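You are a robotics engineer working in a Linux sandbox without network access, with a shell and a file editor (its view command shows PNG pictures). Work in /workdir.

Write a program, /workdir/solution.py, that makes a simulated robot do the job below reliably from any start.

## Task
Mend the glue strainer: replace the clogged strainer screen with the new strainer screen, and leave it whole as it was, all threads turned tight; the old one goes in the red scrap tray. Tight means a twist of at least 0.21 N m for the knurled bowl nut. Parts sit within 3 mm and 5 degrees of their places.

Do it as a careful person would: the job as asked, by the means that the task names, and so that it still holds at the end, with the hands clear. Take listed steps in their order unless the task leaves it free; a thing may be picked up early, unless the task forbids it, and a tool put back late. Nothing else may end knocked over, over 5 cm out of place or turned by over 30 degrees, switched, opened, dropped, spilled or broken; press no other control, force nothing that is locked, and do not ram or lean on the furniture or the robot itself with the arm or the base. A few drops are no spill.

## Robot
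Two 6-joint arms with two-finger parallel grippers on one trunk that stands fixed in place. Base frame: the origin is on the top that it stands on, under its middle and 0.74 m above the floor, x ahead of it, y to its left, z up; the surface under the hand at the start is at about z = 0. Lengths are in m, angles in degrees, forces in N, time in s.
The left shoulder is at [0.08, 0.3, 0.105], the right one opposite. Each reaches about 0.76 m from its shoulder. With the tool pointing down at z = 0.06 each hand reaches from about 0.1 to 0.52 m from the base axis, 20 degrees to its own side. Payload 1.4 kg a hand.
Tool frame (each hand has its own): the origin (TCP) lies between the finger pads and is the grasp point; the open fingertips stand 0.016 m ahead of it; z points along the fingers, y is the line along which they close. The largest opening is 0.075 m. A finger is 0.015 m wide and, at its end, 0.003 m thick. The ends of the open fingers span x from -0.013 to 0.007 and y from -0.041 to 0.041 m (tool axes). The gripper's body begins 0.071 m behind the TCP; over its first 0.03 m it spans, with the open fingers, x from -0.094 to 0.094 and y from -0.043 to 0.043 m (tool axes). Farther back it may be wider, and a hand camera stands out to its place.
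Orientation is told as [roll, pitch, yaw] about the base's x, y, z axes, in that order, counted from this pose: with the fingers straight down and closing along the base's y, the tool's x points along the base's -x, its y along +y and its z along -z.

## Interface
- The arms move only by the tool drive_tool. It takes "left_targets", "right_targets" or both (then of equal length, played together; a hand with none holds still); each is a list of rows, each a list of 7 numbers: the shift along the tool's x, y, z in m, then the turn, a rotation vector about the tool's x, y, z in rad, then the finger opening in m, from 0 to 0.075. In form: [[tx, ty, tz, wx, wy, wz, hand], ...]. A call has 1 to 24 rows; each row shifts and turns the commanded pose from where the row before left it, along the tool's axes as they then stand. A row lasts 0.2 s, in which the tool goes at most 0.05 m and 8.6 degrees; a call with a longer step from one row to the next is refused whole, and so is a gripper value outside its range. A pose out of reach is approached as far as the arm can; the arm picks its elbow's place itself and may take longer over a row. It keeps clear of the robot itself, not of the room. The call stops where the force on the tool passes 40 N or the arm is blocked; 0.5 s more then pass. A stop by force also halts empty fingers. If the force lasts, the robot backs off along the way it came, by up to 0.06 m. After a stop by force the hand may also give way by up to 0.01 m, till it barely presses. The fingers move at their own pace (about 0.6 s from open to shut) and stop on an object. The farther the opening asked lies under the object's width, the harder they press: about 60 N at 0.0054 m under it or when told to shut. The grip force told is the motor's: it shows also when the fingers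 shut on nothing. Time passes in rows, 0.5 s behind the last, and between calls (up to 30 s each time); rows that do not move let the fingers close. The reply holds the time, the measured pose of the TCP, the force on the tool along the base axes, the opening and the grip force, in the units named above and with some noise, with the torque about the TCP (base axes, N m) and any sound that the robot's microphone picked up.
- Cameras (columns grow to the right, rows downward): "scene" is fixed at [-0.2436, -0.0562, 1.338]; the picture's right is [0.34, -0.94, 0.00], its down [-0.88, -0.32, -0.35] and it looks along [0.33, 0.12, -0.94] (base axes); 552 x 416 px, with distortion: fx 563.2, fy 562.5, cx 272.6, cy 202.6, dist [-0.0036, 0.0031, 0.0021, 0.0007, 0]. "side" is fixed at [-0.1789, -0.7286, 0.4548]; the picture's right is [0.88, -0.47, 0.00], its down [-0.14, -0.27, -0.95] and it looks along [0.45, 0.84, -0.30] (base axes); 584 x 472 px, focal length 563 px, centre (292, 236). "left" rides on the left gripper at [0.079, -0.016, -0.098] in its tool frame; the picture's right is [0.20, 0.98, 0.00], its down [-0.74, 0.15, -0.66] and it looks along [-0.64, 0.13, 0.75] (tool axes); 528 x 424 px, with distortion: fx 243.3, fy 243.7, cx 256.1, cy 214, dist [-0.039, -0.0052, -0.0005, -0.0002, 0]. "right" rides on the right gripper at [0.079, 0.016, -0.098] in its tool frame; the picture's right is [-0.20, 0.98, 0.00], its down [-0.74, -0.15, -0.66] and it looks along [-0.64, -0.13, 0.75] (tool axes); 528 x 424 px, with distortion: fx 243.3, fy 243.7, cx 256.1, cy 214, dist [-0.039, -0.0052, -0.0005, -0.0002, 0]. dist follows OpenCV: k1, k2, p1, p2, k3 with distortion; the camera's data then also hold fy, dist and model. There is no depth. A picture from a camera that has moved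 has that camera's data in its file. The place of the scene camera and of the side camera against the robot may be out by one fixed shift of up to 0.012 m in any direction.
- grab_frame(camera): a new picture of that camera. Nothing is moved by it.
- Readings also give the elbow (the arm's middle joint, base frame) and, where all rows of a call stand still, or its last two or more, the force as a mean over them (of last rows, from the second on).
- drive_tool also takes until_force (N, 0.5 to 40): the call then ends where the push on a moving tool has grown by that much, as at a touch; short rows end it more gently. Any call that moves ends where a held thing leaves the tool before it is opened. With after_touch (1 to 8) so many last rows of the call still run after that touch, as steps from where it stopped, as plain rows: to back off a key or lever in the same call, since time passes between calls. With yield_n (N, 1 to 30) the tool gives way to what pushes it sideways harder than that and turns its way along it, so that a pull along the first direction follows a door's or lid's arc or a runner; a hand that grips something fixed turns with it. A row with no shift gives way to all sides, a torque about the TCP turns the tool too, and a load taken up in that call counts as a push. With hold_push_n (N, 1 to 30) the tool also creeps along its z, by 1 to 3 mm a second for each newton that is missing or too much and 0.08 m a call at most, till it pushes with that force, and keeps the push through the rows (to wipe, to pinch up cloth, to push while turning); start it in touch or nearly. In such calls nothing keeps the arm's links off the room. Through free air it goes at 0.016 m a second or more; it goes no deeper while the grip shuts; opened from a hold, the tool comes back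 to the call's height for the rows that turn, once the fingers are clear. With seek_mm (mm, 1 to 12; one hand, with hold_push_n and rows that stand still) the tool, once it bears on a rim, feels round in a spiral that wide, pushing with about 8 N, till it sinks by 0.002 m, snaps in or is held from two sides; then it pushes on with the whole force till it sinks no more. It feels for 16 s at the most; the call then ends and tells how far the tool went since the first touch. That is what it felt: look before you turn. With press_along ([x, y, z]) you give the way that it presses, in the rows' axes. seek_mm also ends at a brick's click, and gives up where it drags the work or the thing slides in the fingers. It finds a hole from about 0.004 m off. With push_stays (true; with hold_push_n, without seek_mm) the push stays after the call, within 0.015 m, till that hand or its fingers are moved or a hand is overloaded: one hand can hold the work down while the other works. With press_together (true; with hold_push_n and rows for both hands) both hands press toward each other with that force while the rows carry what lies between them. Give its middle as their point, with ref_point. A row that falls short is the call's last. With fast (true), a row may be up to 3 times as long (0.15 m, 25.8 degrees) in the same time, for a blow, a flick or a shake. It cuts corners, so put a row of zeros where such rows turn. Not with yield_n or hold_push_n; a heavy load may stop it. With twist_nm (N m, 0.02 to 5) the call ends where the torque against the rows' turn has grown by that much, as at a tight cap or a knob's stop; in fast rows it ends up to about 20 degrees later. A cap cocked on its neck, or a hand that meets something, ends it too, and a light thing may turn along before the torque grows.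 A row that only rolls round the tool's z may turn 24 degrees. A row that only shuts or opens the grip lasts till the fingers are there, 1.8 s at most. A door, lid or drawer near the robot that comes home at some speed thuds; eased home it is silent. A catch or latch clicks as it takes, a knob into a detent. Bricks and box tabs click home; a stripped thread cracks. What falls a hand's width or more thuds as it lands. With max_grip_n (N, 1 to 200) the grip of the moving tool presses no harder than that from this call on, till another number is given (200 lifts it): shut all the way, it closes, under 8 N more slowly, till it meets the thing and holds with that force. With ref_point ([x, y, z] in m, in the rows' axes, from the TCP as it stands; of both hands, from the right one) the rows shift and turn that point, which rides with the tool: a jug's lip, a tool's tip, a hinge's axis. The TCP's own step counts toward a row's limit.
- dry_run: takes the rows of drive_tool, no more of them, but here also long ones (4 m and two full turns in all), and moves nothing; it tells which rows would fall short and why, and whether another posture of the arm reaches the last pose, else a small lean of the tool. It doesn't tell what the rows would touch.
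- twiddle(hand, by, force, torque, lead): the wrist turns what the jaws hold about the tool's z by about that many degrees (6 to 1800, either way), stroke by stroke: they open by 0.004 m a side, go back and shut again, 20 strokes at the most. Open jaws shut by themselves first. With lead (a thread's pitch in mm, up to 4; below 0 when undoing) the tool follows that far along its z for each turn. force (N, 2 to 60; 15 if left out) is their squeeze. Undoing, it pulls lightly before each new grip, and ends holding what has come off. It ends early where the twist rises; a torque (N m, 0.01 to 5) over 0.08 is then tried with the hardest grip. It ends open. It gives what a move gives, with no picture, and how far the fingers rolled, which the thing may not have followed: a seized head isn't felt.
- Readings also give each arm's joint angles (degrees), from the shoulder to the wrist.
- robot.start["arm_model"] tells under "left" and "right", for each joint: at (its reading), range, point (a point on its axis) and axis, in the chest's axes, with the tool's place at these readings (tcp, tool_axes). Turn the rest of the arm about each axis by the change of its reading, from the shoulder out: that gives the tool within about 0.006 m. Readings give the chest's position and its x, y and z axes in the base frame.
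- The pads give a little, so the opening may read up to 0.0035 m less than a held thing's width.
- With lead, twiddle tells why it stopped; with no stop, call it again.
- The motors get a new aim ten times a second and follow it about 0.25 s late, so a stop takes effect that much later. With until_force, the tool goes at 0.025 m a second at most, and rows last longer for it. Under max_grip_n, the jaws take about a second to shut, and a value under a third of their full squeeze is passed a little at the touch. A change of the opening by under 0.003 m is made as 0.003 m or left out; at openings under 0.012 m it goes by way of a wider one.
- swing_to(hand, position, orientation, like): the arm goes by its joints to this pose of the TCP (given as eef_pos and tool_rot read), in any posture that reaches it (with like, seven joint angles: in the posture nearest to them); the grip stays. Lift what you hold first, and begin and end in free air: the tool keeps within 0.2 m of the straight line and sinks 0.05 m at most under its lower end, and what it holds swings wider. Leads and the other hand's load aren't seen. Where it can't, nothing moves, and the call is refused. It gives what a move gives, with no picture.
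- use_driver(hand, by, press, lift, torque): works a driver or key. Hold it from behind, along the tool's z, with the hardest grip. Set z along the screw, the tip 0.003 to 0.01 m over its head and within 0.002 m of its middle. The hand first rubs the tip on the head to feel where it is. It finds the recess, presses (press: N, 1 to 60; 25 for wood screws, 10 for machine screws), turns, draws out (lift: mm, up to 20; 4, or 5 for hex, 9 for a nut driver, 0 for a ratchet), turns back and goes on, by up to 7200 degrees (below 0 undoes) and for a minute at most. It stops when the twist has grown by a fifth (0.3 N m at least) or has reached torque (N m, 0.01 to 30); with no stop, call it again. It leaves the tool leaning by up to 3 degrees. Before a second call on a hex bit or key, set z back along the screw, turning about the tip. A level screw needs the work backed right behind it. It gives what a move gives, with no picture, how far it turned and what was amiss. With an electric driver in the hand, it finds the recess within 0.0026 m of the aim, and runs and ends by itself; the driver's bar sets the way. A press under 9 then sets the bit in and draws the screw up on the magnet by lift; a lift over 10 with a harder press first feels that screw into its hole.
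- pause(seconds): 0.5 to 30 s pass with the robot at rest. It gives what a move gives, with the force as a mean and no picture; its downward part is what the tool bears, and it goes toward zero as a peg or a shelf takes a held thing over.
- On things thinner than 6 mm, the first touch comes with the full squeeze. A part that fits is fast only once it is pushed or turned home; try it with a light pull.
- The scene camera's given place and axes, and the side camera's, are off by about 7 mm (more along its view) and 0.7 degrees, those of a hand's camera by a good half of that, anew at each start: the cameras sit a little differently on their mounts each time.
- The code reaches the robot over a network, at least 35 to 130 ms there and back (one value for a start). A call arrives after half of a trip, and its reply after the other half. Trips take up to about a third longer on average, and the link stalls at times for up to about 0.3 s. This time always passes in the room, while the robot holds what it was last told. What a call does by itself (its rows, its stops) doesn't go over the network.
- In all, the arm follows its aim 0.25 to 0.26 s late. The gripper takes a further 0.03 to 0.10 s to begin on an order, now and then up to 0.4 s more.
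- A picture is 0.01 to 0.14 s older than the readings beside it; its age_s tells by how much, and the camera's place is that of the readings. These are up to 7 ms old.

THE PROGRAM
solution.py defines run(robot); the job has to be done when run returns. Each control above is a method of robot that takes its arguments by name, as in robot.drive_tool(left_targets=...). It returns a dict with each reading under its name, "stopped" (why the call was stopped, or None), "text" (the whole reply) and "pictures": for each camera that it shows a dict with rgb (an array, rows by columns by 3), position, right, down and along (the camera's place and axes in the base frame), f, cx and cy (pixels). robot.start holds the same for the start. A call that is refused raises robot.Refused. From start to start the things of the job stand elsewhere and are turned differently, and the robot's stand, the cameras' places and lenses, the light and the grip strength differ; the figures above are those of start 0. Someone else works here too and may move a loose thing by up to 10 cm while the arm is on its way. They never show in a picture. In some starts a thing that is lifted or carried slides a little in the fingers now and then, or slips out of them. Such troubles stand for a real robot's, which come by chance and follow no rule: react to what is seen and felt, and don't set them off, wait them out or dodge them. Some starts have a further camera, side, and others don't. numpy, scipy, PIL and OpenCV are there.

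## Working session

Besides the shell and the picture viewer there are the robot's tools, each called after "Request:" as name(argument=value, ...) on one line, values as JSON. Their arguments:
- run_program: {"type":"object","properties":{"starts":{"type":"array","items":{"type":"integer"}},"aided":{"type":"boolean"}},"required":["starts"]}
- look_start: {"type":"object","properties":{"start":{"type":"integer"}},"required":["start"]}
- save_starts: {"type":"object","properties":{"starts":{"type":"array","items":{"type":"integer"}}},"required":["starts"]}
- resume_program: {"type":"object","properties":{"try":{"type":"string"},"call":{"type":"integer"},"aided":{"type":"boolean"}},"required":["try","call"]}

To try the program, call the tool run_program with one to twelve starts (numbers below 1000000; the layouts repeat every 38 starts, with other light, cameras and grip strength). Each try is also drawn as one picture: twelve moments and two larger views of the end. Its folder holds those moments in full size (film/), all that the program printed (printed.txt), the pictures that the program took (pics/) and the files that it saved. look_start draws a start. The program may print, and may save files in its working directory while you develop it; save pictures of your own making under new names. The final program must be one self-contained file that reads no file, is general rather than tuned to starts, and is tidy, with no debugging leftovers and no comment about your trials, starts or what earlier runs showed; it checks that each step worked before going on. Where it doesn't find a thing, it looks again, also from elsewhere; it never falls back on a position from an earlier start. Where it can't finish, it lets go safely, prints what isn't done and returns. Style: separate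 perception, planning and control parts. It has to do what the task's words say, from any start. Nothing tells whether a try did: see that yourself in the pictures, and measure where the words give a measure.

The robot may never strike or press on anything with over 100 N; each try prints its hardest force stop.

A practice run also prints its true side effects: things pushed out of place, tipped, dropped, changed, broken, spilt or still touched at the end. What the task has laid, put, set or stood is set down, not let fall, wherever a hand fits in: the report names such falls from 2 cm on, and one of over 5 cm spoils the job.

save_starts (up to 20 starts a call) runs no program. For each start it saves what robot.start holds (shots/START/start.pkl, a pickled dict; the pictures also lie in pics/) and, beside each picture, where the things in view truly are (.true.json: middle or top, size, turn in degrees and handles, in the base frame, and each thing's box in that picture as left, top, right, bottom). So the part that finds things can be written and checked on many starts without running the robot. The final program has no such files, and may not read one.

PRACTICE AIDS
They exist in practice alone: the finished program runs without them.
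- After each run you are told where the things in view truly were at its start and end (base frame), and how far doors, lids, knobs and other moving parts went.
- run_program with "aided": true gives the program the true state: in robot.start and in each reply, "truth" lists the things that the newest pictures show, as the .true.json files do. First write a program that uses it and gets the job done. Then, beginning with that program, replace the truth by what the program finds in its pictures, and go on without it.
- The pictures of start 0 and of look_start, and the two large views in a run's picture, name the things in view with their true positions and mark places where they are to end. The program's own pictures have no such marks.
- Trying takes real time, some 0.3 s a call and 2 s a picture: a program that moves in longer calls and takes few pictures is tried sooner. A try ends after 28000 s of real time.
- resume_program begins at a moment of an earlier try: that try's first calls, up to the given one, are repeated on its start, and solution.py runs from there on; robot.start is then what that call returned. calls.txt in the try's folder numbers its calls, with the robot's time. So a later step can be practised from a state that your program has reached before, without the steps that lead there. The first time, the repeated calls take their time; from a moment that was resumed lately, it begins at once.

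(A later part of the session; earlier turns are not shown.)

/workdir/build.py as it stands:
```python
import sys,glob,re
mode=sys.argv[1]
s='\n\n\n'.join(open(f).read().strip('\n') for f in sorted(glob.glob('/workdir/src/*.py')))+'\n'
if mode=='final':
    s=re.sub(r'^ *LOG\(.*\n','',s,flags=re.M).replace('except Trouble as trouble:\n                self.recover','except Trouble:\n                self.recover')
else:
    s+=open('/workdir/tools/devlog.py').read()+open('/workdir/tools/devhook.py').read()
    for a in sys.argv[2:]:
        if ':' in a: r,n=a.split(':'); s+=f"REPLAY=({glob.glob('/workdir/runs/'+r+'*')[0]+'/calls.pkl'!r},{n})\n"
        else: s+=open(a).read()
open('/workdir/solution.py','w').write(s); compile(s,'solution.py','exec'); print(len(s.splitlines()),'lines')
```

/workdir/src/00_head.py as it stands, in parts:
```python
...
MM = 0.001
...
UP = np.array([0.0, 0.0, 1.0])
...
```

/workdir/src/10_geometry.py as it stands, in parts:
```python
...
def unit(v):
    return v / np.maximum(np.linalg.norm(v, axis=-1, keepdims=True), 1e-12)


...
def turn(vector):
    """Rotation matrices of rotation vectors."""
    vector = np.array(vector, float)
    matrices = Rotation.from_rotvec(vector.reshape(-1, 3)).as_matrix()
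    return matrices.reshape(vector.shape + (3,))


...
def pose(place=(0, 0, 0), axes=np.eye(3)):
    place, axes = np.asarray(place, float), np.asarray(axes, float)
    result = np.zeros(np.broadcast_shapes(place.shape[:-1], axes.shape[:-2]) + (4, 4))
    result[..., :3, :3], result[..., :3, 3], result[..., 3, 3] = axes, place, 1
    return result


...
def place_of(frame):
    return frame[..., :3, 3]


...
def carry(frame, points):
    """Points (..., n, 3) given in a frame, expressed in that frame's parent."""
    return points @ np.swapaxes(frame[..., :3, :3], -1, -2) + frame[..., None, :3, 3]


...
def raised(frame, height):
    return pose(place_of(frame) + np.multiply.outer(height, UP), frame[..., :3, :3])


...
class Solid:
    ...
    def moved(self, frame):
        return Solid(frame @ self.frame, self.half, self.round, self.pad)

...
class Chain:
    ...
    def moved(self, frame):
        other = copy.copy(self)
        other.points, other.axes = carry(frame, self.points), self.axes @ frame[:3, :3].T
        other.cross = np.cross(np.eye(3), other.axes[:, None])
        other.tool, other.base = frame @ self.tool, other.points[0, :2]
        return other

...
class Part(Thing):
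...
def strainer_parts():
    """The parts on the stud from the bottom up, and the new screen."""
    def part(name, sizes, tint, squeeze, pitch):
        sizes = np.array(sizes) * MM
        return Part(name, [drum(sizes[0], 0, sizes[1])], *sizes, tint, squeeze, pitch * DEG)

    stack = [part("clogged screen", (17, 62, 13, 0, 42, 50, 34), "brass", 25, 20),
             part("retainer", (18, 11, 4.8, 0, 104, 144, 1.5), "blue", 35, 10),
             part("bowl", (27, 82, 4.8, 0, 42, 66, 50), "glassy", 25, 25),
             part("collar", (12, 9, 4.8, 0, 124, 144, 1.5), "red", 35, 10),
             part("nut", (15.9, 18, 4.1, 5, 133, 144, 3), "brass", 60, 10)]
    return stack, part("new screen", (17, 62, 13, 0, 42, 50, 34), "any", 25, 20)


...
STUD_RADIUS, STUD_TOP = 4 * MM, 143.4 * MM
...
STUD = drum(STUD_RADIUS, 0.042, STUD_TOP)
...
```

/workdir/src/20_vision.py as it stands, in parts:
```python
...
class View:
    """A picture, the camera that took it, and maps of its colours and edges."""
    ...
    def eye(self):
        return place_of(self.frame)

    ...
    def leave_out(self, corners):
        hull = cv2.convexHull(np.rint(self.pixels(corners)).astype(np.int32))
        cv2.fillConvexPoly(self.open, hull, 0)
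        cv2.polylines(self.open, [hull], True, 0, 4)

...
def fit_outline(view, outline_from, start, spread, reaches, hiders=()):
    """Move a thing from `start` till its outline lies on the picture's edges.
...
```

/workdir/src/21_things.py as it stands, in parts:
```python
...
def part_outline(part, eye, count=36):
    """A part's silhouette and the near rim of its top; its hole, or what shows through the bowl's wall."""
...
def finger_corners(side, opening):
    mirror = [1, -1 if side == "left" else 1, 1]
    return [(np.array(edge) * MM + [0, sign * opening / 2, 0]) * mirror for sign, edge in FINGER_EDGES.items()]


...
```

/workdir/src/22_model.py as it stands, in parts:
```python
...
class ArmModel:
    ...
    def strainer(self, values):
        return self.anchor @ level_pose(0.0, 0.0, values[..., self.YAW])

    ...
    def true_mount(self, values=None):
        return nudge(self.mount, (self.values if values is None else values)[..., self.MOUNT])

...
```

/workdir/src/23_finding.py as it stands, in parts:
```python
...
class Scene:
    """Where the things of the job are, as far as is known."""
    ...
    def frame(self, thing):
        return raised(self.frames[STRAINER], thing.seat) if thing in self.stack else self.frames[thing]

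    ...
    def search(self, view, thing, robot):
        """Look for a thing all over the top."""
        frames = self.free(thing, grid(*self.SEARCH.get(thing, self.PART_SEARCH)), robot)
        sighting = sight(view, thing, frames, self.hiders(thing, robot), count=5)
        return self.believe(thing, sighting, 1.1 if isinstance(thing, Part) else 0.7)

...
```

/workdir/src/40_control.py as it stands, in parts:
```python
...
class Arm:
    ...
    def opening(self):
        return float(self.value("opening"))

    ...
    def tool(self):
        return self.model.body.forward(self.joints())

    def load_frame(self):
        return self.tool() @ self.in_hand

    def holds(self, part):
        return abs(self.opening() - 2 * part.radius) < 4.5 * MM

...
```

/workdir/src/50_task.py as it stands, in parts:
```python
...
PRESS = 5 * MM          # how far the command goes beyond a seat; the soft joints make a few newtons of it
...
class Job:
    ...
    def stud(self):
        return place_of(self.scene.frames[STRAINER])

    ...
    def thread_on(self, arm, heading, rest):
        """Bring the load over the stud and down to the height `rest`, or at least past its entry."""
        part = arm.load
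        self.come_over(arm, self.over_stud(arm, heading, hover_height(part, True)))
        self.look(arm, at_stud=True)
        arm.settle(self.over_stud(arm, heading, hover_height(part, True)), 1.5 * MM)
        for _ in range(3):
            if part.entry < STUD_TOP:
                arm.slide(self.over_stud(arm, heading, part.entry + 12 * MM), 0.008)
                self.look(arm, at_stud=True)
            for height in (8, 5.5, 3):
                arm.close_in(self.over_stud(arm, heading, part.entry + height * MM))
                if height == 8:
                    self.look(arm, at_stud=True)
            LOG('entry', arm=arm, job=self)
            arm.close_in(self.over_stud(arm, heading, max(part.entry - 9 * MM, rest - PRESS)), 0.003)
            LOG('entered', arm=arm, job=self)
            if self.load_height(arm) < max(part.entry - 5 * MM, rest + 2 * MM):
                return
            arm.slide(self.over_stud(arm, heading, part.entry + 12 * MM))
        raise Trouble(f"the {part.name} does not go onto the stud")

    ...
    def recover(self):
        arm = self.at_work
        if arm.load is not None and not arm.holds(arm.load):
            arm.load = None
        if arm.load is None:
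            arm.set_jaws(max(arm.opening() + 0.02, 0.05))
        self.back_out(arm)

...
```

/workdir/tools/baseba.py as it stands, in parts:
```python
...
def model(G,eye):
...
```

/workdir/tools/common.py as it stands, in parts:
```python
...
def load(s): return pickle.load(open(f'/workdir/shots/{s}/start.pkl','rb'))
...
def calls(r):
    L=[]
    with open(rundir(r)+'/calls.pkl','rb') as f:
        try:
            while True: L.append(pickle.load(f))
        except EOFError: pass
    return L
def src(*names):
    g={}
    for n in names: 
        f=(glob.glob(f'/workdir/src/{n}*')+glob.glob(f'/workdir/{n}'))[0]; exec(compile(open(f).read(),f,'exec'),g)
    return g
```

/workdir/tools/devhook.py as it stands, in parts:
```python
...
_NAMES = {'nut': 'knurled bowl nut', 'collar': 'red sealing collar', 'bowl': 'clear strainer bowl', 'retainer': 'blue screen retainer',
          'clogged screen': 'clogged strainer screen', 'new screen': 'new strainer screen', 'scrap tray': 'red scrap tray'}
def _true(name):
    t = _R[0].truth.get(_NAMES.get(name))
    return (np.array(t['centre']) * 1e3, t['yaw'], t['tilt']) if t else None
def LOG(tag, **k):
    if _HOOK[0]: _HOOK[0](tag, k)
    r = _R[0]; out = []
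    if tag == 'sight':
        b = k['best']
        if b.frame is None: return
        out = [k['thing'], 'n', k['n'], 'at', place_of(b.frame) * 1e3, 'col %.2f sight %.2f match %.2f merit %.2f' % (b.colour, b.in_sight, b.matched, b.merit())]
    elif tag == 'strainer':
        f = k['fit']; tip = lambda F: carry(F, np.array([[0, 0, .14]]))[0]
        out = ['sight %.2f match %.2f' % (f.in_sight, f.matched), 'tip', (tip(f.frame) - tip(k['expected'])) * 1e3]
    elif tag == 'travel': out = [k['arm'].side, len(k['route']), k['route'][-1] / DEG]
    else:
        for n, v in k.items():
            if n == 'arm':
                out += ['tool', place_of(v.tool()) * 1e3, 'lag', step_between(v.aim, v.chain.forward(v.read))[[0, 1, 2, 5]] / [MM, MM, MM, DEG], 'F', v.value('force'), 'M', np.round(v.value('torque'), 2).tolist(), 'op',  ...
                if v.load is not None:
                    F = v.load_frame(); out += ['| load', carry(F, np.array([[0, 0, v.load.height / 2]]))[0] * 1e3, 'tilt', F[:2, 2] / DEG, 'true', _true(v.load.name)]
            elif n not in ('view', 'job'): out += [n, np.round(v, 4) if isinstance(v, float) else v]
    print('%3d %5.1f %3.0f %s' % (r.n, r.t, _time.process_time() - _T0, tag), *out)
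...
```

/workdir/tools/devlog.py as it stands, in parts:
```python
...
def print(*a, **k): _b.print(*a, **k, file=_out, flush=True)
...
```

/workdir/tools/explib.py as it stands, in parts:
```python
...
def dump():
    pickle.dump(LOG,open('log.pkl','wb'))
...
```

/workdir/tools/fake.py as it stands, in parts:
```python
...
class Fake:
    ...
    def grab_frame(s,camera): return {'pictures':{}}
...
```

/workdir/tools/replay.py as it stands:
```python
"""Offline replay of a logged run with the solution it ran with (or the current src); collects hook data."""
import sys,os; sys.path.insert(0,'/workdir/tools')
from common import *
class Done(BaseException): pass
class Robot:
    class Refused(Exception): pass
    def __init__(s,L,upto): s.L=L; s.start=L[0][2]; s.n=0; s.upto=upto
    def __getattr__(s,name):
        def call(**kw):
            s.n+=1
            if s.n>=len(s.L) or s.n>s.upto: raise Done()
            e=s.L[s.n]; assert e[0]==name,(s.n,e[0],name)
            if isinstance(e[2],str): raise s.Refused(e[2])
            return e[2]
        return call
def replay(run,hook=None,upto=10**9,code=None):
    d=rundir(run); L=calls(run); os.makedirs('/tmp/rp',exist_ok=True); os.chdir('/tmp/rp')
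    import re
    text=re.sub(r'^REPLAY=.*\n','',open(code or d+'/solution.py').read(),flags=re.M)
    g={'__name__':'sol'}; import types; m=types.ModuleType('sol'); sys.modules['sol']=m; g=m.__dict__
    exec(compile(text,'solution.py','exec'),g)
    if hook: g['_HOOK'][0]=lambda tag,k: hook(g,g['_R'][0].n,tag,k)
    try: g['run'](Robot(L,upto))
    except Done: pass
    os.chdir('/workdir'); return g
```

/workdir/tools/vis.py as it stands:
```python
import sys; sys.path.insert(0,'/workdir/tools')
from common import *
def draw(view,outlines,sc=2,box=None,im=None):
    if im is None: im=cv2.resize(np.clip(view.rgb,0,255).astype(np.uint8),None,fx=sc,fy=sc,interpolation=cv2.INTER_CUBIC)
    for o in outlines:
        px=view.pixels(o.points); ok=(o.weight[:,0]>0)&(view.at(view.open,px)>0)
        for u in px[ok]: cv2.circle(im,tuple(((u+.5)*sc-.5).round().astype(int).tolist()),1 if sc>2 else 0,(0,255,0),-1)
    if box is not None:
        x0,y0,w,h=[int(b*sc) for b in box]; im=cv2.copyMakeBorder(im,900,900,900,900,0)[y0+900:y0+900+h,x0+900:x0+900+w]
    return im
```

View /workdir/view/m.png

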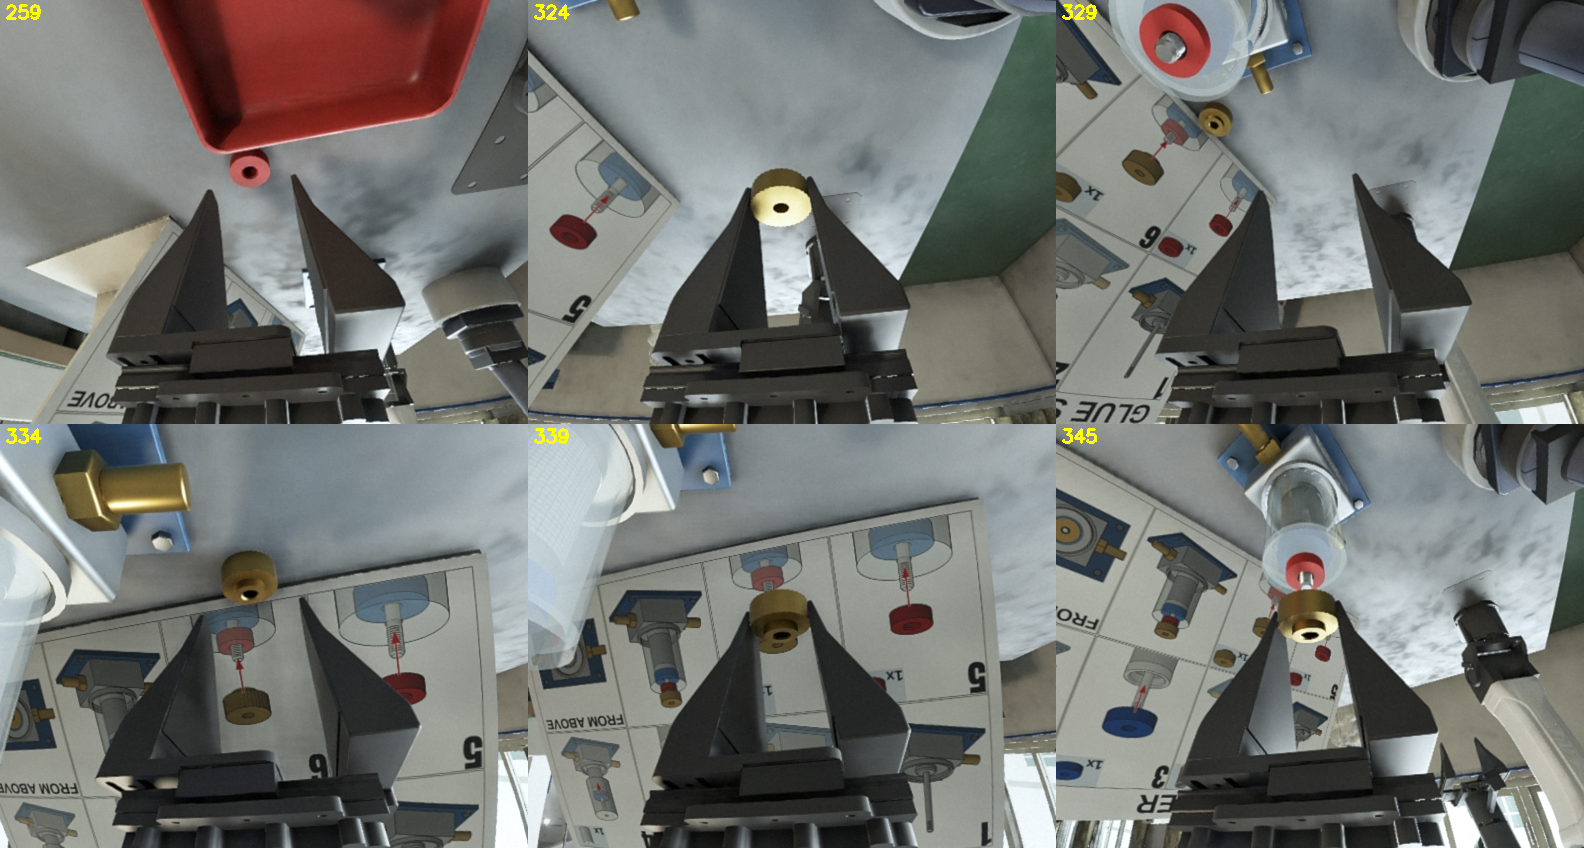

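```bash
cd /workdir && cat > /tmp/z1.py <<'E'
import sys; sys.path.insert(0,'/workdir/tools')
from replay import *
import copy
for r in sys.argv[1:]:
    out={}
    def hook(g,n,tag,k):
        if tag=='look':
            a=k['arm']; j=k['job']
            out[n]=dict(side=a.side,frame=k['view'].frame.copy(),open=k['view'].open.copy(),load=None if a.load is None else (a.load.name,a.load_frame()),tool=a.tool(),
              truth=copy.deepcopy(g['_R'][0].truth),stack=[p.name for p in j.scene.stack],strainer=a.model.strainer(a.model.values),read=a.read.copy(),opening=a.opening(),mount=a.model.true_mount())
    replay(r,hook,360)
    pickle.dump(out,open(f'/tmp/looks{r}.pkl','wb')); print(r,len(out))
E
export OMP_NUM_THREADS=1; python /tmp/z1.py 013_start4 013_start5 | tail -3 & python /tmp/z1.py 013_start20 | tail -1; wait
cat > /tmp/z4.py <<'E'
import sys; sys.path.insert(0,'/workdir/tools')
from vis import *
g=src('00','10','20','21','22','23'); g['LOG']=lambda *a,**k:None; globals().update(g)
np.set_printoptions(precision=1,suppress=True,linewidth=200)
N={'nut': 'knurled bowl nut', 'collar': 'red sealing collar', 'bowl': 'clear strainer bowl', 'retainer': 'blue screen retainer','clogged screen': 'clogged strainer screen', 'new screen': 'new strainer screen'}
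sc=Scene(); P={p.name:p for p in sc.stack+[sc.new_screen]}
for r in sys.argv[1:]:
  L=calls(r); K=pickle.load(open(f'/tmp/looks{r}.pkl','rb')); stud=np.array([*[t for t in L[0][2]['truth'] if 'bowl' in t['name']][0]['centre'][:2],0]); res={}
  for n,k in K.items():
    if np.linalg.norm(k['tool'][:2,3]-stud[:2])>.02: continue
    v=View(L[n][2]['pictures'][k['side']]); v.frame=k['frame']; v.open=k['open']; S=k['strainer']
    out=unit((place_of(S)-v.eye())*[1,1,0]); ax=np.array([out,np.cross(UP,out),UP])
    if k['load']:
        name,F=k['load']; p=P[name]; est=carry(F,np.array([[0,0,p.height/2]]))[0]-place_of(S); tr=np.array(k['truth'][N[name]]['centre'])-stud
        res.setdefault('held '+name,[]).append(ax@(est-tr)*1e3)
    else:
        p=P[k['stack'][-1]]; F=raised(S,p.seat)
        if p.name=='bowl': continue
        f=fit_outline(v,lambda e:part_outline(p,e),F,[.003,.003,.003,.003,.003,.001],(3,2,2),[STUD.moved(S)] if p.name!='nut' else [])
        tr=np.array(k['truth'][N[p.name]]['centre'])-stud
        if f.matched>.5: res.setdefault('on   '+p.name,[]).append(ax@(carry(f.frame,np.array([[0,0,p.height/2]]))[0]-place_of(S)-[*tr[:2],p.seat+p.height/2])*1e3)
  print(r)
  for a in sorted(res): print('  ',a,len(res[a]),np.median(res[a],0),np.std(res[a],0))
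E
python /tmp/z4.py 013_start4 013_start5 013_start20
```

```text
013_start20 68
013_start4 56
359 588.9  30 travel right 4 [ 83.1 -22.6 121.9  55.5  89.2   1.3] | troubles 2
013_start5 57
013_start4
   held bowl 4 [-1.5  0.1  1. ] [0.6 0.5 0. ]
   held clogged screen 1 [-0.7  0.4  0.3] [0. 0. 0.]
   held collar 4 [-1.9  0.5  1.6] [0.2 0.4 0.4]
   held new screen 3 [-1.3 -0.3  1. ] [1.8 0.4 1.6]
   held nut 3 [ 0.5 -0.2 -0.8] [0.4 0.1 0.3]
   held retainer 3 [-1.8 -0.3  1. ] [0.1 0.7 0.1]
   on   clogged screen 2 [-0.4  0.4  0.8] [0.5 0.1 1. ]
   on   collar 3 [-2.1  0.1  2.6] [0.1 0.3 0.3]
   on   new screen 1 [-2.1  0.2  2.8] [0. 0. 0.]
   on   nut 2 [ 0. -0.  0.] [0.1 0.  0.1]
   on   retainer 3 [-2.   0.4  2.9] [0.3 0.2 0.5]
013_start5
   held bowl 4 [-0.9 -0.6  0.8] [0.3 0.5 0.2]
   held clogged screen 1 [ 0.6 -0.8  0. ] [0. 0. 0.]
   held collar 4 [-2.   0.3  1.7] [1.1 0.4 1.3]
   held new screen 3 [-2.1  0.4  1.3] [0.1 0.3 0.3]
   held nut 3 [ 0.   0.2 -0.5] [0.3 0.5 0.2]
   held retainer 3 [-1.7  0.3  1.7] [0.4 0.2 0.2]
   on   clogged screen 2 [-1.   0.3  1.1] [0.3 0.1 0.1]
   on   collar 3 [-2.2  0.1  3.1] [0.1 0.1 0.4]
   on   new screen 1 [-1.6  0.2  3. ] [0. 0. 0.]
   on   nut 3 [-0.3  0.   0.3] [0.1 0.  0.1]
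   on   retainer 3 [-2.2  0.2  3.2] [0.1 0.1 0.5]
013_start20
   held bowl 4 [-2.1 -0.   0.8] [1.5 0.3 0.3]
   held clogged screen 1 [-0.2  0.3  0. ] [0. 0. 0.]
   held collar 9 [-3.   0.2  2. ] [0.5 0.4 0.5]
   held new screen 3 [-1.8  0.2  1.2] [0.3 0.3 0.4]
   held nut 3 [ 3.  -0.4 -5.8] [1.8 0.2 2.9]
   held retainer 3 [-1.6  0.2  0.9] [0.2 0.4 0.2]
   on   clogged screen 2 [-0.8 -0.3  0.9] [0.5 0.1 0.2]
   on   collar 3 [-2.2 -0.5  2.8] [0.2 0.3 0.5]
   on   new screen 1 [-2.   0.3  3.3] [0. 0. 0.]
   on   nut 2 [ 0.  0. -0.] [0.1 0.  0.1]
   on   retainer 3 [-1.6  0.1  2.3] [0.2 0.3 0.4]
```

```bash
cd /workdir && cat > /tmp/z5.py <<'E'
import sys; sys.path.insert(0,'/workdir/tools')
from vis import *
import dataclasses
g=src('00','10','20','21','22','23'); g['LOG']=lambda *a,**k:None; globals().update(g)
np.set_printoptions(precision=1,suppress=True,linewidth=200)
N={'nut': 'knurled bowl nut', 'collar': 'red sealing collar', 'bowl': 'clear strainer bowl', 'retainer': 'blue screen retainer','clogged screen': 'clogged strainer screen', 'new screen': 'new strainer screen'}
sc=Scene(); P={p.name:p for p in sc.stack+[sc.new_screen]}; D={}
for r in sys.argv[1:]:
  L=calls(r); K=pickle.load(open(f'/tmp/looks{r}.pkl','rb')); stud=np.array([*[t for t in L[0][2]['truth'] if 'bowl' in t['name']][0]['centre'][:2],0])
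  for n,k in K.items():
    if np.linalg.norm(k['tool'][:2,3]-stud[:2])>.02 or (r=='013_start20' and n>320): continue
    v=View(L[n][2]['pictures'][k['side']]); v.frame=k['frame']; v.open=k['open']; S=k['strainer']
    p=P[k['load'][0] if k['load'] else k['stack'][-1]]; tr=np.array(k['truth'][N[p.name]]['centre'])-stud
    F=pose(place_of(S)+tr-p.height/2*UP) if k['load'] else pose(place_of(S)+[*tr[:2],p.seat])
    if k['load']:
        v.open[:]=1; fr=v.frame; v.frame=k['mount']
        for c in finger_corners(k['side'],k['opening']): v.leave_out(c[[2,3,4,5,6]]); v.leave_out(c[[0,1,2,6]])
        v.frame=fr
    D.setdefault(p.name,[]).append((v,F,[] if k['load'] or p.name=='nut' else [STUD.moved(S)],bool(k['load'])))
for name,data in D.items():
  for dr,dh in ((0,0),(.3,0),(.5,0),(.3,.3),(.3,-.3),(.7,0)):
    p=dataclasses.replace(P[name],radius=P[name].radius+dr*MM,hole=P[name].hole+dh*MM); E={0:[],1:[]};M=[]
    for v,F,h,held in data:
        f=fit_outline(v,lambda e:part_outline(p,e),F,[.003,.003,.003,.01,.01,.001],(3,2,2),h)
        out=unit((place_of(F)-v.eye())*[1,1,0]); ax=np.array([out,np.cross(UP,out),UP]); c=np.array([[0,0,p.height/2]])
        E[held].append(ax@(carry(f.frame,c)-carry(F,c))[0]*1e3); M.append(f.matched)
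    print(name,dr,dh,'on',np.median(E[0],0),'held',np.median(E[1],0),np.std(E[1],0),'%.2f'%np.mean(M))
E
OMP_NUM_THREADS=1 python /tmp/z5.py 013_start4 013_start5 013_start20
```

```text
nut 0 0 on [-0.1  0.   0.1] held [ 0.6 -0.2 -0.7] [0.3 0.4 0.3] 0.93
nut 0.3 0 on [ 1.6 -0.  -1.5] held [ 1.8 -0.2 -1.8] [0.4 0.4 0.3] 0.93
nut 0.5 0 on [ 2.5 -0.  -2.5] held [ 2.7 -0.2 -2.7] [0.4 0.4 0.3] 0.93
nut 0.3 0.3 on [ 1.6  0.  -1.6] held [ 1.9 -0.2 -1.9] [0.4 0.4 0.3] 0.93
nut 0.3 -0.3 on [ 1.5 -0.  -1.4] held [ 1.8 -0.2 -1.9] [0.4 0.4 0.3] 0.92
nut 0.7 0 on [ 3.6 -0.  -3.6] held [ 3.5 -0.2 -3.4] [0.4 0.4 0.3] 0.93
collar 0 0 on [-2.2  0.   2.7] held [-2.3  0.2  1.8] [1.3 0.5 1.1] 0.90
collar 0.3 0 on [-0.1  0.   0.2] held [-0.7  0.2  0. ] [0.8 0.4 0.5] 0.91
collar 0.5 0 on [ 1.1 -0.  -1.3] held [ 0.5  0.2 -1. ] [0.4 0.4 0.4] 0.91
collar 0.3 0.3 on [-0.1  0.   0.1] held [-0.6  0.1  0. ] [0.8 0.5 0.7] 0.92
collar 0.3 -0.3 on [-0.1  0.   0.1] held [-0.5  0.2 -0. ] [0.6 0.4 0.3] 0.91
collar 0.7 0 on [ 2.4  0.  -2.8] held [ 1.7  0.2 -2.2] [0.5 0.4 0.7] 0.92
bowl 0 0 on [-2.2 -0.1  3.5] held [-1.4 -0.   1. ] [0.9 0.5 0.5] 0.67
bowl 0.3 0 on [-1.2 -0.   2.1] held [-0.7 -0.1  0.8] [0.9 0.5 0.5] 0.69
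bowl 0.5 0 on [-0.6 -0.   1.1] held [-0.3 -0.1  0.6] [0.9 0.5 0.5] 0.70
bowl 0.3 0.3 on [-1.2 -0.   2.1] held [-0.7 -0.1  0.8] [0.9 0.5 0.5] 0.69
bowl 0.3 -0.3 on [-1.2 -0.   2.1] held [-0.7 -0.1  0.8] [0.9 0.5 0.5] 0.69
bowl 0.7 0 on [0.1 0.  0.4] held [ 0.2 -0.1  0.4] [0.9 0.5 0.5] 0.70
retainer 0 0 on [-2.   0.2  2.7] held [-1.8  0.2  1.4] [0.2 0.5 0.4] 0.97
retainer 0.3 0 on [-0.6  0.1  0.8] held [-0.5  0.2  0.1] [0.2 0.5 0.4] 0.97
retainer 0.5 0 on [ 0.3  0.1 -0.5] held [ 0.3  0.2 -0.6] [0.2 0.5 0.4] 0.97
retainer 0.3 0.3 on [-0.6  0.2  0.8] held [-0.6  0.1  0.2] [0.2 0.5 0.4] 0.98
retainer 0.3 -0.3 on [-0.6  0.1  0.8] held [-0.3  0.2  0.1] [0.2 0.5 0.5] 0.95
retainer 0.7 0 on [ 1.2  0.2 -1.7] held [ 1.2  0.2 -1.5] [0.2 0.5 0.4] 0.97
clogged screen 0 0 on [-1.3  0.2  1.7] held [-1.1  0.   1. ] [1.2 0.4 0.6] 0.84
clogged screen 0.3 0 on [0.2 0.2 0.1] held [-0.3 -0.   0.4] [1.1 0.4 0.5] 0.79
clogged screen 0.5 0 on [ 1.1  0.2 -1. ] held [ 0.2 -0.1  0.2] [1.1 0.4 0.5] 0.74
clogged screen 0.3 0.3 on [ 0.2  0.2 -0. ] held [-0.3 -0.1  0.6] [1.3 0.5 0.6] 0.84
clogged screen 0.3 -0.3 on [0.2 0.2 0.1] held [-0.3 -0.2  0.5] [1.  0.6 0.4] 0.74
clogged screen 0.7 0 on [ 1.8  0.1 -1.8] held [ 0.6 -0.1 -0.1] [1.1 0.4 0.5] 0.70
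new screen 0 0 on [-2.3  0.2  3.9] held [-1.8  0.2  1.2] [0.6 0.4 0.5] 0.90
new screen 0.3 0 on [-0.9  0.2  1.6] held [-1.   0.2  0.6] [0.6 0.4 0.4] 0.85
new screen 0.5 0 on [ 0.1  0.2 -0.1] held [-0.4  0.3  0.1] [0.5 0.4 0.3] 0.82
new screen 0.3 0.3 on [-0.8  0.2  1.4] held [-0.8  0.2  0.5] [0.5 0.4 0.4] 0.90
new screen 0.3 -0.3 on [-1.   0.2  1.6] held [-1.1  0.3  0.5] [0.6 0.4 0.4] 0.80
new screen 0.7 0 on [ 0.9  0.2 -1.6] held [ 0.3  0.2 -0.2] [0.5 0.4 0.4] 0.79
```

```bash
cd /workdir && python - <<'E'
import sys; sys.path.insert(0,'tools'); from ed import *
sub('10','"clogged screen", (17, 62, 13,','"clogged screen", (17.4, 62, 13.4,')
sub('10','"new screen", (17, 62, 13,','"new screen", (17.4, 62, 13.4,')
sub('10','(18, 11, 4.8','(18.4, 11, 4.8'); sub('10','(27, 82, 4.8','(27.6, 82, 4.8'); sub('10','(12, 9, 4.8','(12.35, 9, 4.8')
sub('50','''        for _ in range(3):
            if part.entry < STUD_TOP:''','''        for along, across in TRIAL_SHIFTS:
            aside = (turn(heading * UP) @ [along, across, 0])[:2]
            if part.entry < STUD_TOP:''')
sub('50','part.entry + height * MM))','part.entry + height * MM, aside))')
sub('50','rest - PRESS)), 0.003)','rest - PRESS), aside), 0.003)')
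sub('50','TIGHT = ','TRIAL_SHIFTS = np.array([(0, 0), (-2, 0), (2, 0), (0, 2), (0, -2), (-4, 0), (4, 0)]) * MM    # along and across the hand\nTIGHT = ')
sub('50','''        if arm.load is not None and not arm.holds(arm.load):
''','''        if arm.load is not None and not arm.holds(arm.load):
            LOG('DROP', part=arm.load, arm=arm)
''')
s=open('tools/devhook.py').read()
s=s.replace("""    elif tag == 'travel':""","""    elif tag == 'DROP':
        out = [k['part'].name, 'tool', place_of(k['arm'].tool()) * 1e3]
        for wait in (0, 1.0, 3.0):
            if wait: r.pause(seconds=wait)
            r.truth.pop(_NAMES[k['part'].name], None)
            for cam in [c for c in ('scene', 'side') if c in r.start['pictures']]: r.grab_frame(camera=cam)
            out += ['|', _true(k['part'].name)]
    elif tag == 'travel':""")
open('tools/devhook.py','w').write(s)
E
cat > tools/brief.py <<'E'
"""One line per trouble of the given runs."""
import sys,glob,re
for d in sorted(glob.glob('/workdir/runs/'+sys.argv[1]+'_*'),key=lambda d:int(re.findall(r'\d+',d)[-1])):
    L=open(d+'/out.txt').read().splitlines(); step=''; print('==',d.split('/')[-1],L[-1][:150])
    for l in L:
        if ' STEP ' in l: step=l.split('STEP part')[1].replace(' goal','')
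        if re.search('TROUBLE|DROP|NOTE|Error',l): print('   ',l.replace('TROUBLE what ','').replace('array','').replace('; the commanded pose is now the measured one','')[:210],'<'+step)
E
python build.py dev
```

```text
1993 lines
```

Request:
run_program(starts=[0,1,2,3,6,7,9,10,11,12,13,14], aided=true)

```text
start 0: the program ran to its end; ended at 334 s after 187 calls; force stops 0; side effects: none; picture: runs/014_start0/film.png
truly, at the start (base frame, m): new strainer screen middle [0.151, 0.245, 0.031], turned -19.0 degrees; blue screen retainer middle [0.17, 0.15, 0.11], turned -90.0 degrees; clear strainer bowl middle [0.17, 0.15, 0.083], turned -90.0 degrees; red sealing collar middle [0.17, 0.15, 0.128], turned -90.0 degrees; knurled bowl nut middle [0.17, 0.15, 0.142], turned -90.0 degrees; clogged strainer screen middle [0.17, 0.15, 0.073], turned -90.0 degrees; red scrap tray inside top [0.2, -0.16, 0.004], turned -90.0 degrees; leaflet middle [0.486, 0.083, 0.133], turned -95.0 degrees; red scrap tray middle [0.2, -0.16, 0.015], turned -90.0 degrees; ink cartridge middle [0.77, 0.05, 0.098], turned -90.0 degrees
truly, at the end (base frame, m): new strainer screen middle [0.151, 0.245, 0.031], turned -19.0 degrees; blue screen retainer middle [0.146, -0.003, 0.006], turned -110.0 degrees; clear strainer bowl middle [0.298, 0.266, 0.041], turned -65.0 degrees; red sealing collar middle [0.28, 0.041, 0.005], turned -112.0 degrees; knurled bowl nut middle [0.311, 0.146, 0.009], turned 55.0 degrees; clogged strainer screen middle [0.2, -0.162, 0.035], turned -126.0 degrees; red scrap tray inside top [0.2, -0.16, 0.004], turned -90.0 degrees; red scrap tray middle [0.2, -0.16, 0.015], turned -90.0 degrees; leaflet middle [0.486, 0.083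, 0.133], turned -95.0 degrees
Stopped: there is no room to take the new screen. Not done: new screen onto the stud; retainer onto the stud; bowl onto the stud; collar onto the stud; nut onto the stud | troubles 5

start 1: the program ran to its end; ended at 16 s after 11 calls; force stops 0; side effects: none; picture: runs/014_start1/film.png
truly, at the start (base frame, m): new strainer screen middle [0.226, 0.272, 0.031], turned -30.0 degrees; blue screen retainer middle [0.17, 0.15, 0.11], turned -90.0 degrees; clear strainer bowl middle [0.17, 0.15, 0.083], turned -90.0 degrees; red sealing collar middle [0.17, 0.15, 0.128], turned -90.0 degrees; knurled bowl nut middle [0.17, 0.15, 0.142], turned -90.0 degrees; clogged strainer screen middle [0.17, 0.15, 0.073], turned -90.0 degrees; red scrap tray inside top [0.2, -0.16, 0.004], turned -90.0 degrees; leaflet middle [0.437, 0.137, 0.133], turned -84.0 degrees; red scrap tray middle [0.2, -0.16, 0.015], turned -90.0 degrees
truly, at the end (base frame, m): new strainer screen middle [0.226, 0.272, 0.031], turned -30.0 degrees; blue screen retainer middle [0.17, 0.15, 0.11], turned -90.0 degrees; clear strainer bowl middle [0.17, 0.15, 0.083], turned -90.0 degrees; red sealing collar middle [0.17, 0.15, 0.128], turned -90.0 degrees; knurled bowl nut middle [0.17, 0.15, 0.142], turned -90.0 degrees; clogged strainer screen middle [0.17, 0.15, 0.073], turned -90.0 degrees; red scrap tray inside top [0.2, -0.16, 0.004], turned -90.0 degrees; leaflet middle [0.437, 0.137, 0.133], turned -84.0 degrees; red scrap tray middle [0.2, -0.16, 0.015], turned -90.0 degrees
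Stopped: there is no place to look from. Not done: nut aside; collar aside; bowl aside; retainer aside; clogged screen into the tray; new screen onto the stud; retainer onto the stud; bowl onto the st | troubles 0

start 2: the program ran to its end; ended at 655 s after 344 calls; force stops 0; side effects: none; picture: runs/014_start2/film.png
truly, at the start (base frame, m): new strainer screen middle [0.007, 0.088, 0.031], turned -155.0 degrees; blue screen retainer middle [0.17, 0.15, 0.11], turned -90.0 degrees; clear strainer bowl middle [0.17, 0.15, 0.083], turned -90.0 degrees; red sealing collar middle [0.17, 0.15, 0.128], turned -90.0 degrees; knurled bowl nut middle [0.17, 0.15, 0.142], turned -90.0 degrees; clogged strainer screen middle [0.17, 0.15, 0.073], turned -90.0 degrees; red scrap tray inside top [0.2, -0.16, 0.004], turned -90.0 degrees; leaflet middle [0.454, 0.24, 0.133], turned -86.0 degrees; red scrap tray middle [0.2, -0.16, 0.015], turned -90.0 degrees
truly, at the end (base frame, m): new strainer screen middle [0.17, 0.149, 0.073], turned -94.0 degrees; blue screen retainer middle [0.17, 0.15, 0.11], turned -89.0 degrees; clear strainer bowl middle [0.171, 0.15, 0.083], turned -90.0 degrees; red sealing collar middle [0.17, 0.15, 0.129], turned -89.0 degrees; knurled bowl nut middle [0.17, 0.15, 0.142], turned -23.0 degrees; clogged strainer screen middle [0.197, -0.163, 0.035], turned -130.0 degrees; red scrap tray inside top [0.2, -0.16, 0.004], turned -90.0 degrees; leaflet middle [0.454, 0.24, 0.133], turned -86.0 degrees; red scrap tray middle [0.2, -0.16, 0.015], turned -90.0 degrees
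Done: the strainer has its new screen and is tight; the old screen is in the tray. | troubles 0

start 3: the program ran to its end; ended at 655 s after 362 calls; force stops 0; side effects: none; picture: runs/014_start3/film.png
truly, at the start (base frame, m): new strainer screen middle [-0.002, -0.11, 0.031], turned -89.0 degrees; blue screen retainer middle [0.12, 0.1, 0.11], turned -90.0 degrees; clear strainer bowl middle [0.12, 0.1, 0.083], turned -90.0 degrees; red sealing collar middle [0.12, 0.1, 0.128], turned -90.0 degrees; knurled bowl nut middle [0.12, 0.1, 0.142], turned -90.0 degrees; clogged strainer screen middle [0.12, 0.1, 0.073], turned -90.0 degrees; red scrap tray inside top [0.126, -0.075, 0.004], turned -94.0 degrees; leaflet middle [0.469, 0.133, 0.133], turned -67.0 degrees; red scrap tray middle [0.126, -0.075, 0.015], turned -94.0 degrees; ink cartridge middle [0.72, -0.05, 0.098], turned -90.0 degrees; ink cartridge middle [0.72, 0.0, 0.098], turned -90.0 degrees
truly, at the end (base frame, m): new strainer screen middle [0.12, 0.1, 0.073], turned -3.0 degrees; blue screen retainer middle [0.12, 0.1, 0.11], turned -79.0 degrees; clear strainer bowl middle [0.12, 0.1, 0.083], turned -93.0 degrees; red sealing collar middle [0.12, 0.101, 0.129], turned -79.0 degrees; knurled bowl nut middle [0.12, 0.1, 0.142], turned -97.0 degrees; clogged strainer screen middle [0.125, -0.079, 0.035], turned -97.0 degrees; red scrap tray inside top [0.126, -0.075, 0.004], turned -94.0 degrees
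Done: the strainer has its new screen and is tight; the old screen is in the tray. | troubles 0

start 6: the program ran to its end; ended at 670 s after 351 calls; force stops 0; side effects: none; picture: runs/014_start6/film.png
truly, at the start (base frame, m): new strainer screen middle [0.145, -0.178, 0.031], turned -113.0 degrees; blue screen retainer middle [0.17, -0.05, 0.11], turned -90.0 degrees; clear strainer bowl middle [0.17, -0.05, 0.083], turned -90.0 degrees; red sealing collar middle [0.17, -0.05, 0.128], turned -90.0 degrees; knurled bowl nut middle [0.17, -0.05, 0.142], turned -90.0 degrees; clogged strainer screen middle [0.17, -0.05, 0.073], turned -90.0 degrees; red scrap tray inside top [0.2, -0.36, 0.004], turned -90.0 degrees; red scrap tray middle [0.2, -0.36, 0.015], turned -90.0 degrees; leaflet middle [0.38, 0.024, 0.133], turned -69.0 degrees; ink cartridge middle [0.77, -0.2, 0.098], turned -90.0 degrees; ink cartridge middle [0.77, -0.15, 0.098], turned -90.0 degrees
truly, at the end (base frame, m): new strainer screen middle [0.17, -0.051, 0.073], turned -61.0 degrees; blue screen retainer middle [0.17, -0.05, 0.11], turned -90.0 degrees; clear strainer bowl middle [0.17, -0.049, 0.083], turned -89.0 degrees; red sealing collar middle [0.17, -0.05, 0.129], turned -90.0 degrees; knurled bowl nut middle [0.17, -0.05, 0.142], turned -3.0 degrees; clogged strainer screen middle [0.196, -0.359, 0.035], turned 141.0 degrees; red scrap tray inside top [0.2, -0.36, 0.004], turned -90.0 degrees; red scrap tray middle [0.2, -0.36, 0.015], turned -90.0 degrees
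Done: the strainer has its new screen and is tight; the old screen is in the tray. | troubles 0

start 7: the program ran to its end; ended at 355 s after 196 calls; force stops 0; side effects: none; picture: runs/014_start7/film.png
truly, at the start (base frame, m): new strainer screen middle [0.234, 0.027, 0.031], turned -125.0 degrees; blue screen retainer middle [0.17, 0.15, 0.11], turned -90.0 degrees; clear strainer bowl middle [0.17, 0.15, 0.083], turned -90.0 degrees; red sealing collar middle [0.17, 0.15, 0.128], turned -90.0 degrees; knurled bowl nut middle [0.17, 0.15, 0.142], turned -90.0 degrees; clogged strainer screen middle [0.17, 0.15, 0.073], turned -90.0 degrees; red scrap tray inside top [0.2, -0.16, 0.004], turned -90.0 degrees; leaflet middle [0.434, 0.258, 0.133], turned -82.0 degrees; red scrap tray middle [0.2, -0.16, 0.015], turned -90.0 degrees
truly, at the end (base frame, m): new strainer screen middle [0.234, 0.027, 0.031], turned -125.0 degrees; blue screen retainer middle [0.28, 0.145, 0.006], turned -102.0 degrees; clear strainer bowl middle [0.208, 0.431, 0.041], turned 14.0 degrees; red sealing collar middle [0.13, -0.006, 0.005], turned -113.0 degrees; knurled bowl nut middle [0.248, 0.295, 0.009], turned 123.0 degrees; clogged strainer screen middle [0.194, -0.154, 0.035], turned -123.0 degrees; red scrap tray inside top [0.2, -0.16, 0.004], turned -90.0 degrees; red scrap tray middle [0.2, -0.16, 0.015], turned -90.0 degrees
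Stopped: a pose is out of reach. Not done: clogged screen into the tray; new screen onto the stud; retainer onto the stud; bowl onto the stud; collar onto the stud; nut onto the stud | troubles 2

start 9: the program ran to its end; ended at 16 s after 11 calls; force stops 0; side effects: none; picture: runs/014_start9/film.png
truly, at the start (base frame, m): new strainer screen middle [0.071, 0.127, 0.031], turned -94.0 degrees; blue screen retainer middle [0.17, 0.15, 0.11], turned -90.0 degrees; clear strainer bowl middle [0.17, 0.15, 0.083], turned -90.0 degrees; red sealing collar middle [0.17, 0.15, 0.128], turned -90.0 degrees; knurled bowl nut middle [0.17, 0.15, 0.142], turned -90.0 degrees; clogged strainer screen middle [0.17, 0.15, 0.073], turned -90.0 degrees; red scrap tray inside top [0.162, -0.049, 0.004], turned -163.0 degrees; leaflet middle [0.365, 0.278, 0.133], turned -91.0 degrees; red scrap tray middle [0.162, -0.049, 0.015], turned -163.0 degrees
truly, at the end (base frame, m): new strainer screen middle [0.071, 0.127, 0.031], turned -94.0 degrees; blue screen retainer middle [0.17, 0.15, 0.11], turned -90.0 degrees; clear strainer bowl middle [0.17, 0.15, 0.083], turned -90.0 degrees; red sealing collar middle [0.17, 0.15, 0.128], turned -90.0 degrees; knurled bowl nut middle [0.17, 0.15, 0.142], turned -90.0 degrees; clogged strainer screen middle [0.17, 0.15, 0.073], turned -90.0 degrees; red scrap tray inside top [0.162, -0.049, 0.004], turned -163.0 degrees; red scrap tray middle [0.162, -0.049, 0.015], turned -163.0 degrees; leaflet middle [0.365, 0.278, 0.133], turned -91.0 degrees
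Stopped: there is no place to look from. Not done: nut aside; collar aside; bowl aside; retainer aside; clogged screen into the tray; new screen onto the stud; retainer onto the stud; bowl onto the st | troubles 0

start 10: the program ran to its end; ended at 505 s after 292 calls; force stops 0; side effects: none; picture: runs/014_start10/film.png
truly, at the start (base frame, m): new strainer screen middle [0.261, 0.133, 0.031], turned 5.0 degrees; blue screen retainer middle [0.17, 0.15, 0.11], turned -90.0 degrees; clear strainer bowl middle [0.17, 0.15, 0.083], turned -90.0 degrees; red sealing collar middle [0.17, 0.15, 0.128], turned -90.0 degrees; knurled bowl nut middle [0.17, 0.15, 0.142], turned -90.0 degrees; clogged strainer screen middle [0.17, 0.15, 0.073], turned -90.0 degrees; red scrap tray inside top [0.175, -0.033, 0.004], turned 73.0 degrees; leaflet middle [0.498, 0.162, 0.133], turned -89.0 degrees; red scrap tray middle [0.175, -0.033, 0.015], turned 73.0 degrees; ink cartridge middle [0.77, 0.05, 0.098], turned -90.0 degrees
truly, at the end (base frame, m): new strainer screen middle [0.17, 0.15, 0.073], turned 10.0 degrees; blue screen retainer middle [0.17, 0.15, 0.11], turned 9.0 degrees; clear strainer bowl middle [0.17, 0.149, 0.083], turned -91.0 degrees; red sealing collar middle [0.17, 0.15, 0.129], turned -88.0 degrees; knurled bowl nut middle [0.17, 0.15, 0.149], turned 56.0 degrees; clogged strainer screen middle [0.175, -0.034, 0.035], turned -129.0 degrees; red scrap tray inside top [0.175, -0.033, 0.004], turned 73.0 degrees; red scrap tray middle [0.175, -0.033, 0.015], turned 73.0 degrees; leaflet middle [0.498, 0.162, 0.133], turned -89.0 degrees
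CRASH rows}, **options))
                      ~~~~~~~~~~~~~~~~~~~~~^^^^^^^^^^^^^^^^^^^^^^^^^^^^^^^^^^^^^^^^^^^^^
  File "solution.py", line 1948, in call
    if isinstance(r, str): raise s.Refused(r)
                           ^^^^^^^^^^^^^^^^^^
Refused: row 1 steps farther than a row can; nothing moved

 | troubles 0

start 11: the program ran to its end; ended at 15 s after 11 calls; force stops 0; side effects: none; picture: runs/014_start11/film.png
truly, at the start (base frame, m): new strainer screen middle [0.203, 0.054, 0.031], turned 163.0 degrees; blue screen retainer middle [0.17, 0.15, 0.11], turned -90.0 degrees; clear strainer bowl middle [0.17, 0.15, 0.083], turned -90.0 degrees; red sealing collar middle [0.17, 0.15, 0.128], turned -90.0 degrees; knurled bowl nut middle [0.17, 0.15, 0.142], turned -90.0 degrees; clogged strainer screen middle [0.17, 0.15, 0.073], turned -90.0 degrees; red scrap tray inside top [0.2, -0.16, 0.004], turned -90.0 degrees; leaflet middle [0.41, 0.151, 0.133], turned -105.0 degrees; red scrap tray middle [0.2, -0.16, 0.015], turned -90.0 degrees
truly, at the end (base frame, m): new strainer screen middle [0.203, 0.054, 0.031], turned 163.0 degrees; blue screen retainer middle [0.17, 0.15, 0.11], turned -90.0 degrees; clear strainer bowl middle [0.17, 0.15, 0.083], turned -90.0 degrees; red sealing collar middle [0.17, 0.15, 0.128], turned -90.0 degrees; knurled bowl nut middle [0.17, 0.15, 0.142], turned -90.0 degrees; clogged strainer screen middle [0.17, 0.15, 0.073], turned -90.0 degrees; red scrap tray inside top [0.2, -0.16, 0.004], turned -90.0 degrees; leaflet middle [0.41, 0.151, 0.133], turned -105.0 degrees; red scrap tray middle [0.2, -0.16, 0.015], turned -90.0 degrees
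Stopped: there is no place to look from. Not done: nut aside; collar aside; bowl aside; retainer aside; clogged screen into the tray; new screen onto the stud; retainer onto the stud; bowl onto the st | troubles 0

start 12: the program ran to its end; ended at 671 s after 376 calls; force stops 0; side effects: none; picture: runs/014_start12/film.png
truly, at the start (base frame, m): new strainer screen middle [0.107, 0.167, 0.031], turned -104.0 degrees; blue screen retainer middle [0.17, 0.05, 0.11], turned -90.0 degrees; clear strainer bowl middle [0.17, 0.05, 0.083], turned -90.0 degrees; red sealing collar middle [0.17, 0.05, 0.128], turned -90.0 degrees; knurled bowl nut middle [0.17, 0.05, 0.142], turned -90.0 degrees; clogged strainer screen middle [0.17, 0.05, 0.073], turned -90.0 degrees; red scrap tray inside top [0.2, -0.091, 0.004], turned -6.0 degrees; leaflet middle [0.456, -0.008, 0.133], turned -98.0 degrees; red scrap tray middle [0.2, -0.091, 0.015], turned -6.0 degrees; ink cartridge middle [0.77, -0.1, 0.098], turned -90.0 degrees; ink cartridge middle [0.77, -0.05, 0.098], turned -90.0 degrees
truly, at the end (base frame, m): new strainer screen middle [0.17, 0.05, 0.073], turned -141.0 degrees; blue screen retainer middle [0.17, 0.05, 0.11], turned -99.0 degrees; clear strainer bowl middle [0.17, 0.05, 0.083], turned -92.0 degrees; red sealing collar middle [0.17, 0.049, 0.129], turned -81.0 degrees; knurled bowl nut middle [0.17, 0.05, 0.142], turned -7.0 degrees; clogged strainer screen middle [0.194, -0.086, 0.035], turned -86.0 degrees; red scrap tray inside top [0.2, -0.091, 0.004], turned -6.0 degrees
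Done: the strainer has its new screen and is tight; the old screen is in the tray. | troubles 0

start 13: the program ran to its end; ended at 15 s after 11 calls; force stops 0; side effects: none; picture: runs/014_start13/film.png
truly, at the start (base frame, m): new strainer screen middle [0.235, 0.062, 0.031], turned -63.0 degrees; blue screen retainer middle [0.17, 0.15, 0.11], turned -90.0 degrees; clear strainer bowl middle [0.17, 0.15, 0.083], turned -90.0 degrees; red sealing collar middle [0.17, 0.15, 0.128], turned -90.0 degrees; knurled bowl nut middle [0.17, 0.15, 0.142], turned -90.0 degrees; clogged strainer screen middle [0.17, 0.15, 0.073], turned -90.0 degrees; red scrap tray inside top [0.2, -0.16, 0.004], turned -90.0 degrees; leaflet middle [0.473, 0.199, 0.133], turned -99.0 degrees; red scrap tray middle [0.2, -0.16, 0.015], turned -90.0 degrees
truly, at the end (base frame, m): new strainer screen middle [0.235, 0.062, 0.031], turned -63.0 degrees; blue screen retainer middle [0.17, 0.15, 0.11], turned -90.0 degrees; clear strainer bowl middle [0.17, 0.15, 0.083], turned -90.0 degrees; red sealing collar middle [0.17, 0.15, 0.128], turned -90.0 degrees; knurled bowl nut middle [0.17, 0.15, 0.142], turned -90.0 degrees; clogged strainer screen middle [0.17, 0.15, 0.073], turned -90.0 degrees; red scrap tray inside top [0.2, -0.16, 0.004], turned -90.0 degrees; red scrap tray middle [0.2, -0.16, 0.015], turned -90.0 degrees; leaflet middle [0.473, 0.199, 0.133], turned -99.0 degrees
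Stopped: there is no place to look from. Not done: nut aside; collar aside; bowl aside; retainer aside; clogged screen into the tray; new screen onto the stud; retainer onto the stud; bowl onto the st | troubles 0

start 14: the program ran to its end; ended at 656 s after 360 calls; force stops 0; side effects: none; picture: runs/014_start14/film.png
truly, at the start (base frame, m): new strainer screen middle [0.196, -0.037, 0.031], turned -2.0 degrees; blue screen retainer middle [0.17, 0.1, 0.11], turned -90.0 degrees; clear strainer bowl middle [0.17, 0.1, 0.083], turned -90.0 degrees; red sealing collar middle [0.17, 0.1, 0.128], turned -90.0 degrees; knurled bowl nut middle [0.17, 0.1, 0.142], turned -90.0 degrees; clogged strainer screen middle [0.17, 0.1, 0.073], turned -90.0 degrees; red scrap tray inside top [0.2, -0.21, 0.004], turned -90.0 degrees; leaflet middle [0.46, 0.122, 0.133], turned -78.0 degrees; red scrap tray middle [0.2, -0.21, 0.015], turned -90.0 degrees; ink cartridge middle [0.77, -0.05, 0.098], turned -90.0 degrees
truly, at the end (base frame, m): new strainer screen middle [0.169, 0.1, 0.073], turned -2.0 degrees; blue screen retainer middle [0.17, 0.1, 0.11], turned -110.0 degrees; clear strainer bowl middle [0.17, 0.099, 0.083], turned -90.0 degrees; red sealing collar middle [0.17, 0.1, 0.129], turned -80.0 degrees; knurled bowl nut middle [0.17, 0.1, 0.142], turned -22.0 degrees; clogged strainer screen middle [0.202, -0.223, 0.035], turned -114.0 degrees; red scrap tray inside top [0.2, -0.21, 0.004], turned -90.0 degrees; red scrap tray middle [0.2, -0.21, 0.015], turned -90.0 degrees
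Done: the strainer has its new screen and is tight; the old screen is in the tray. | troubles 0
```

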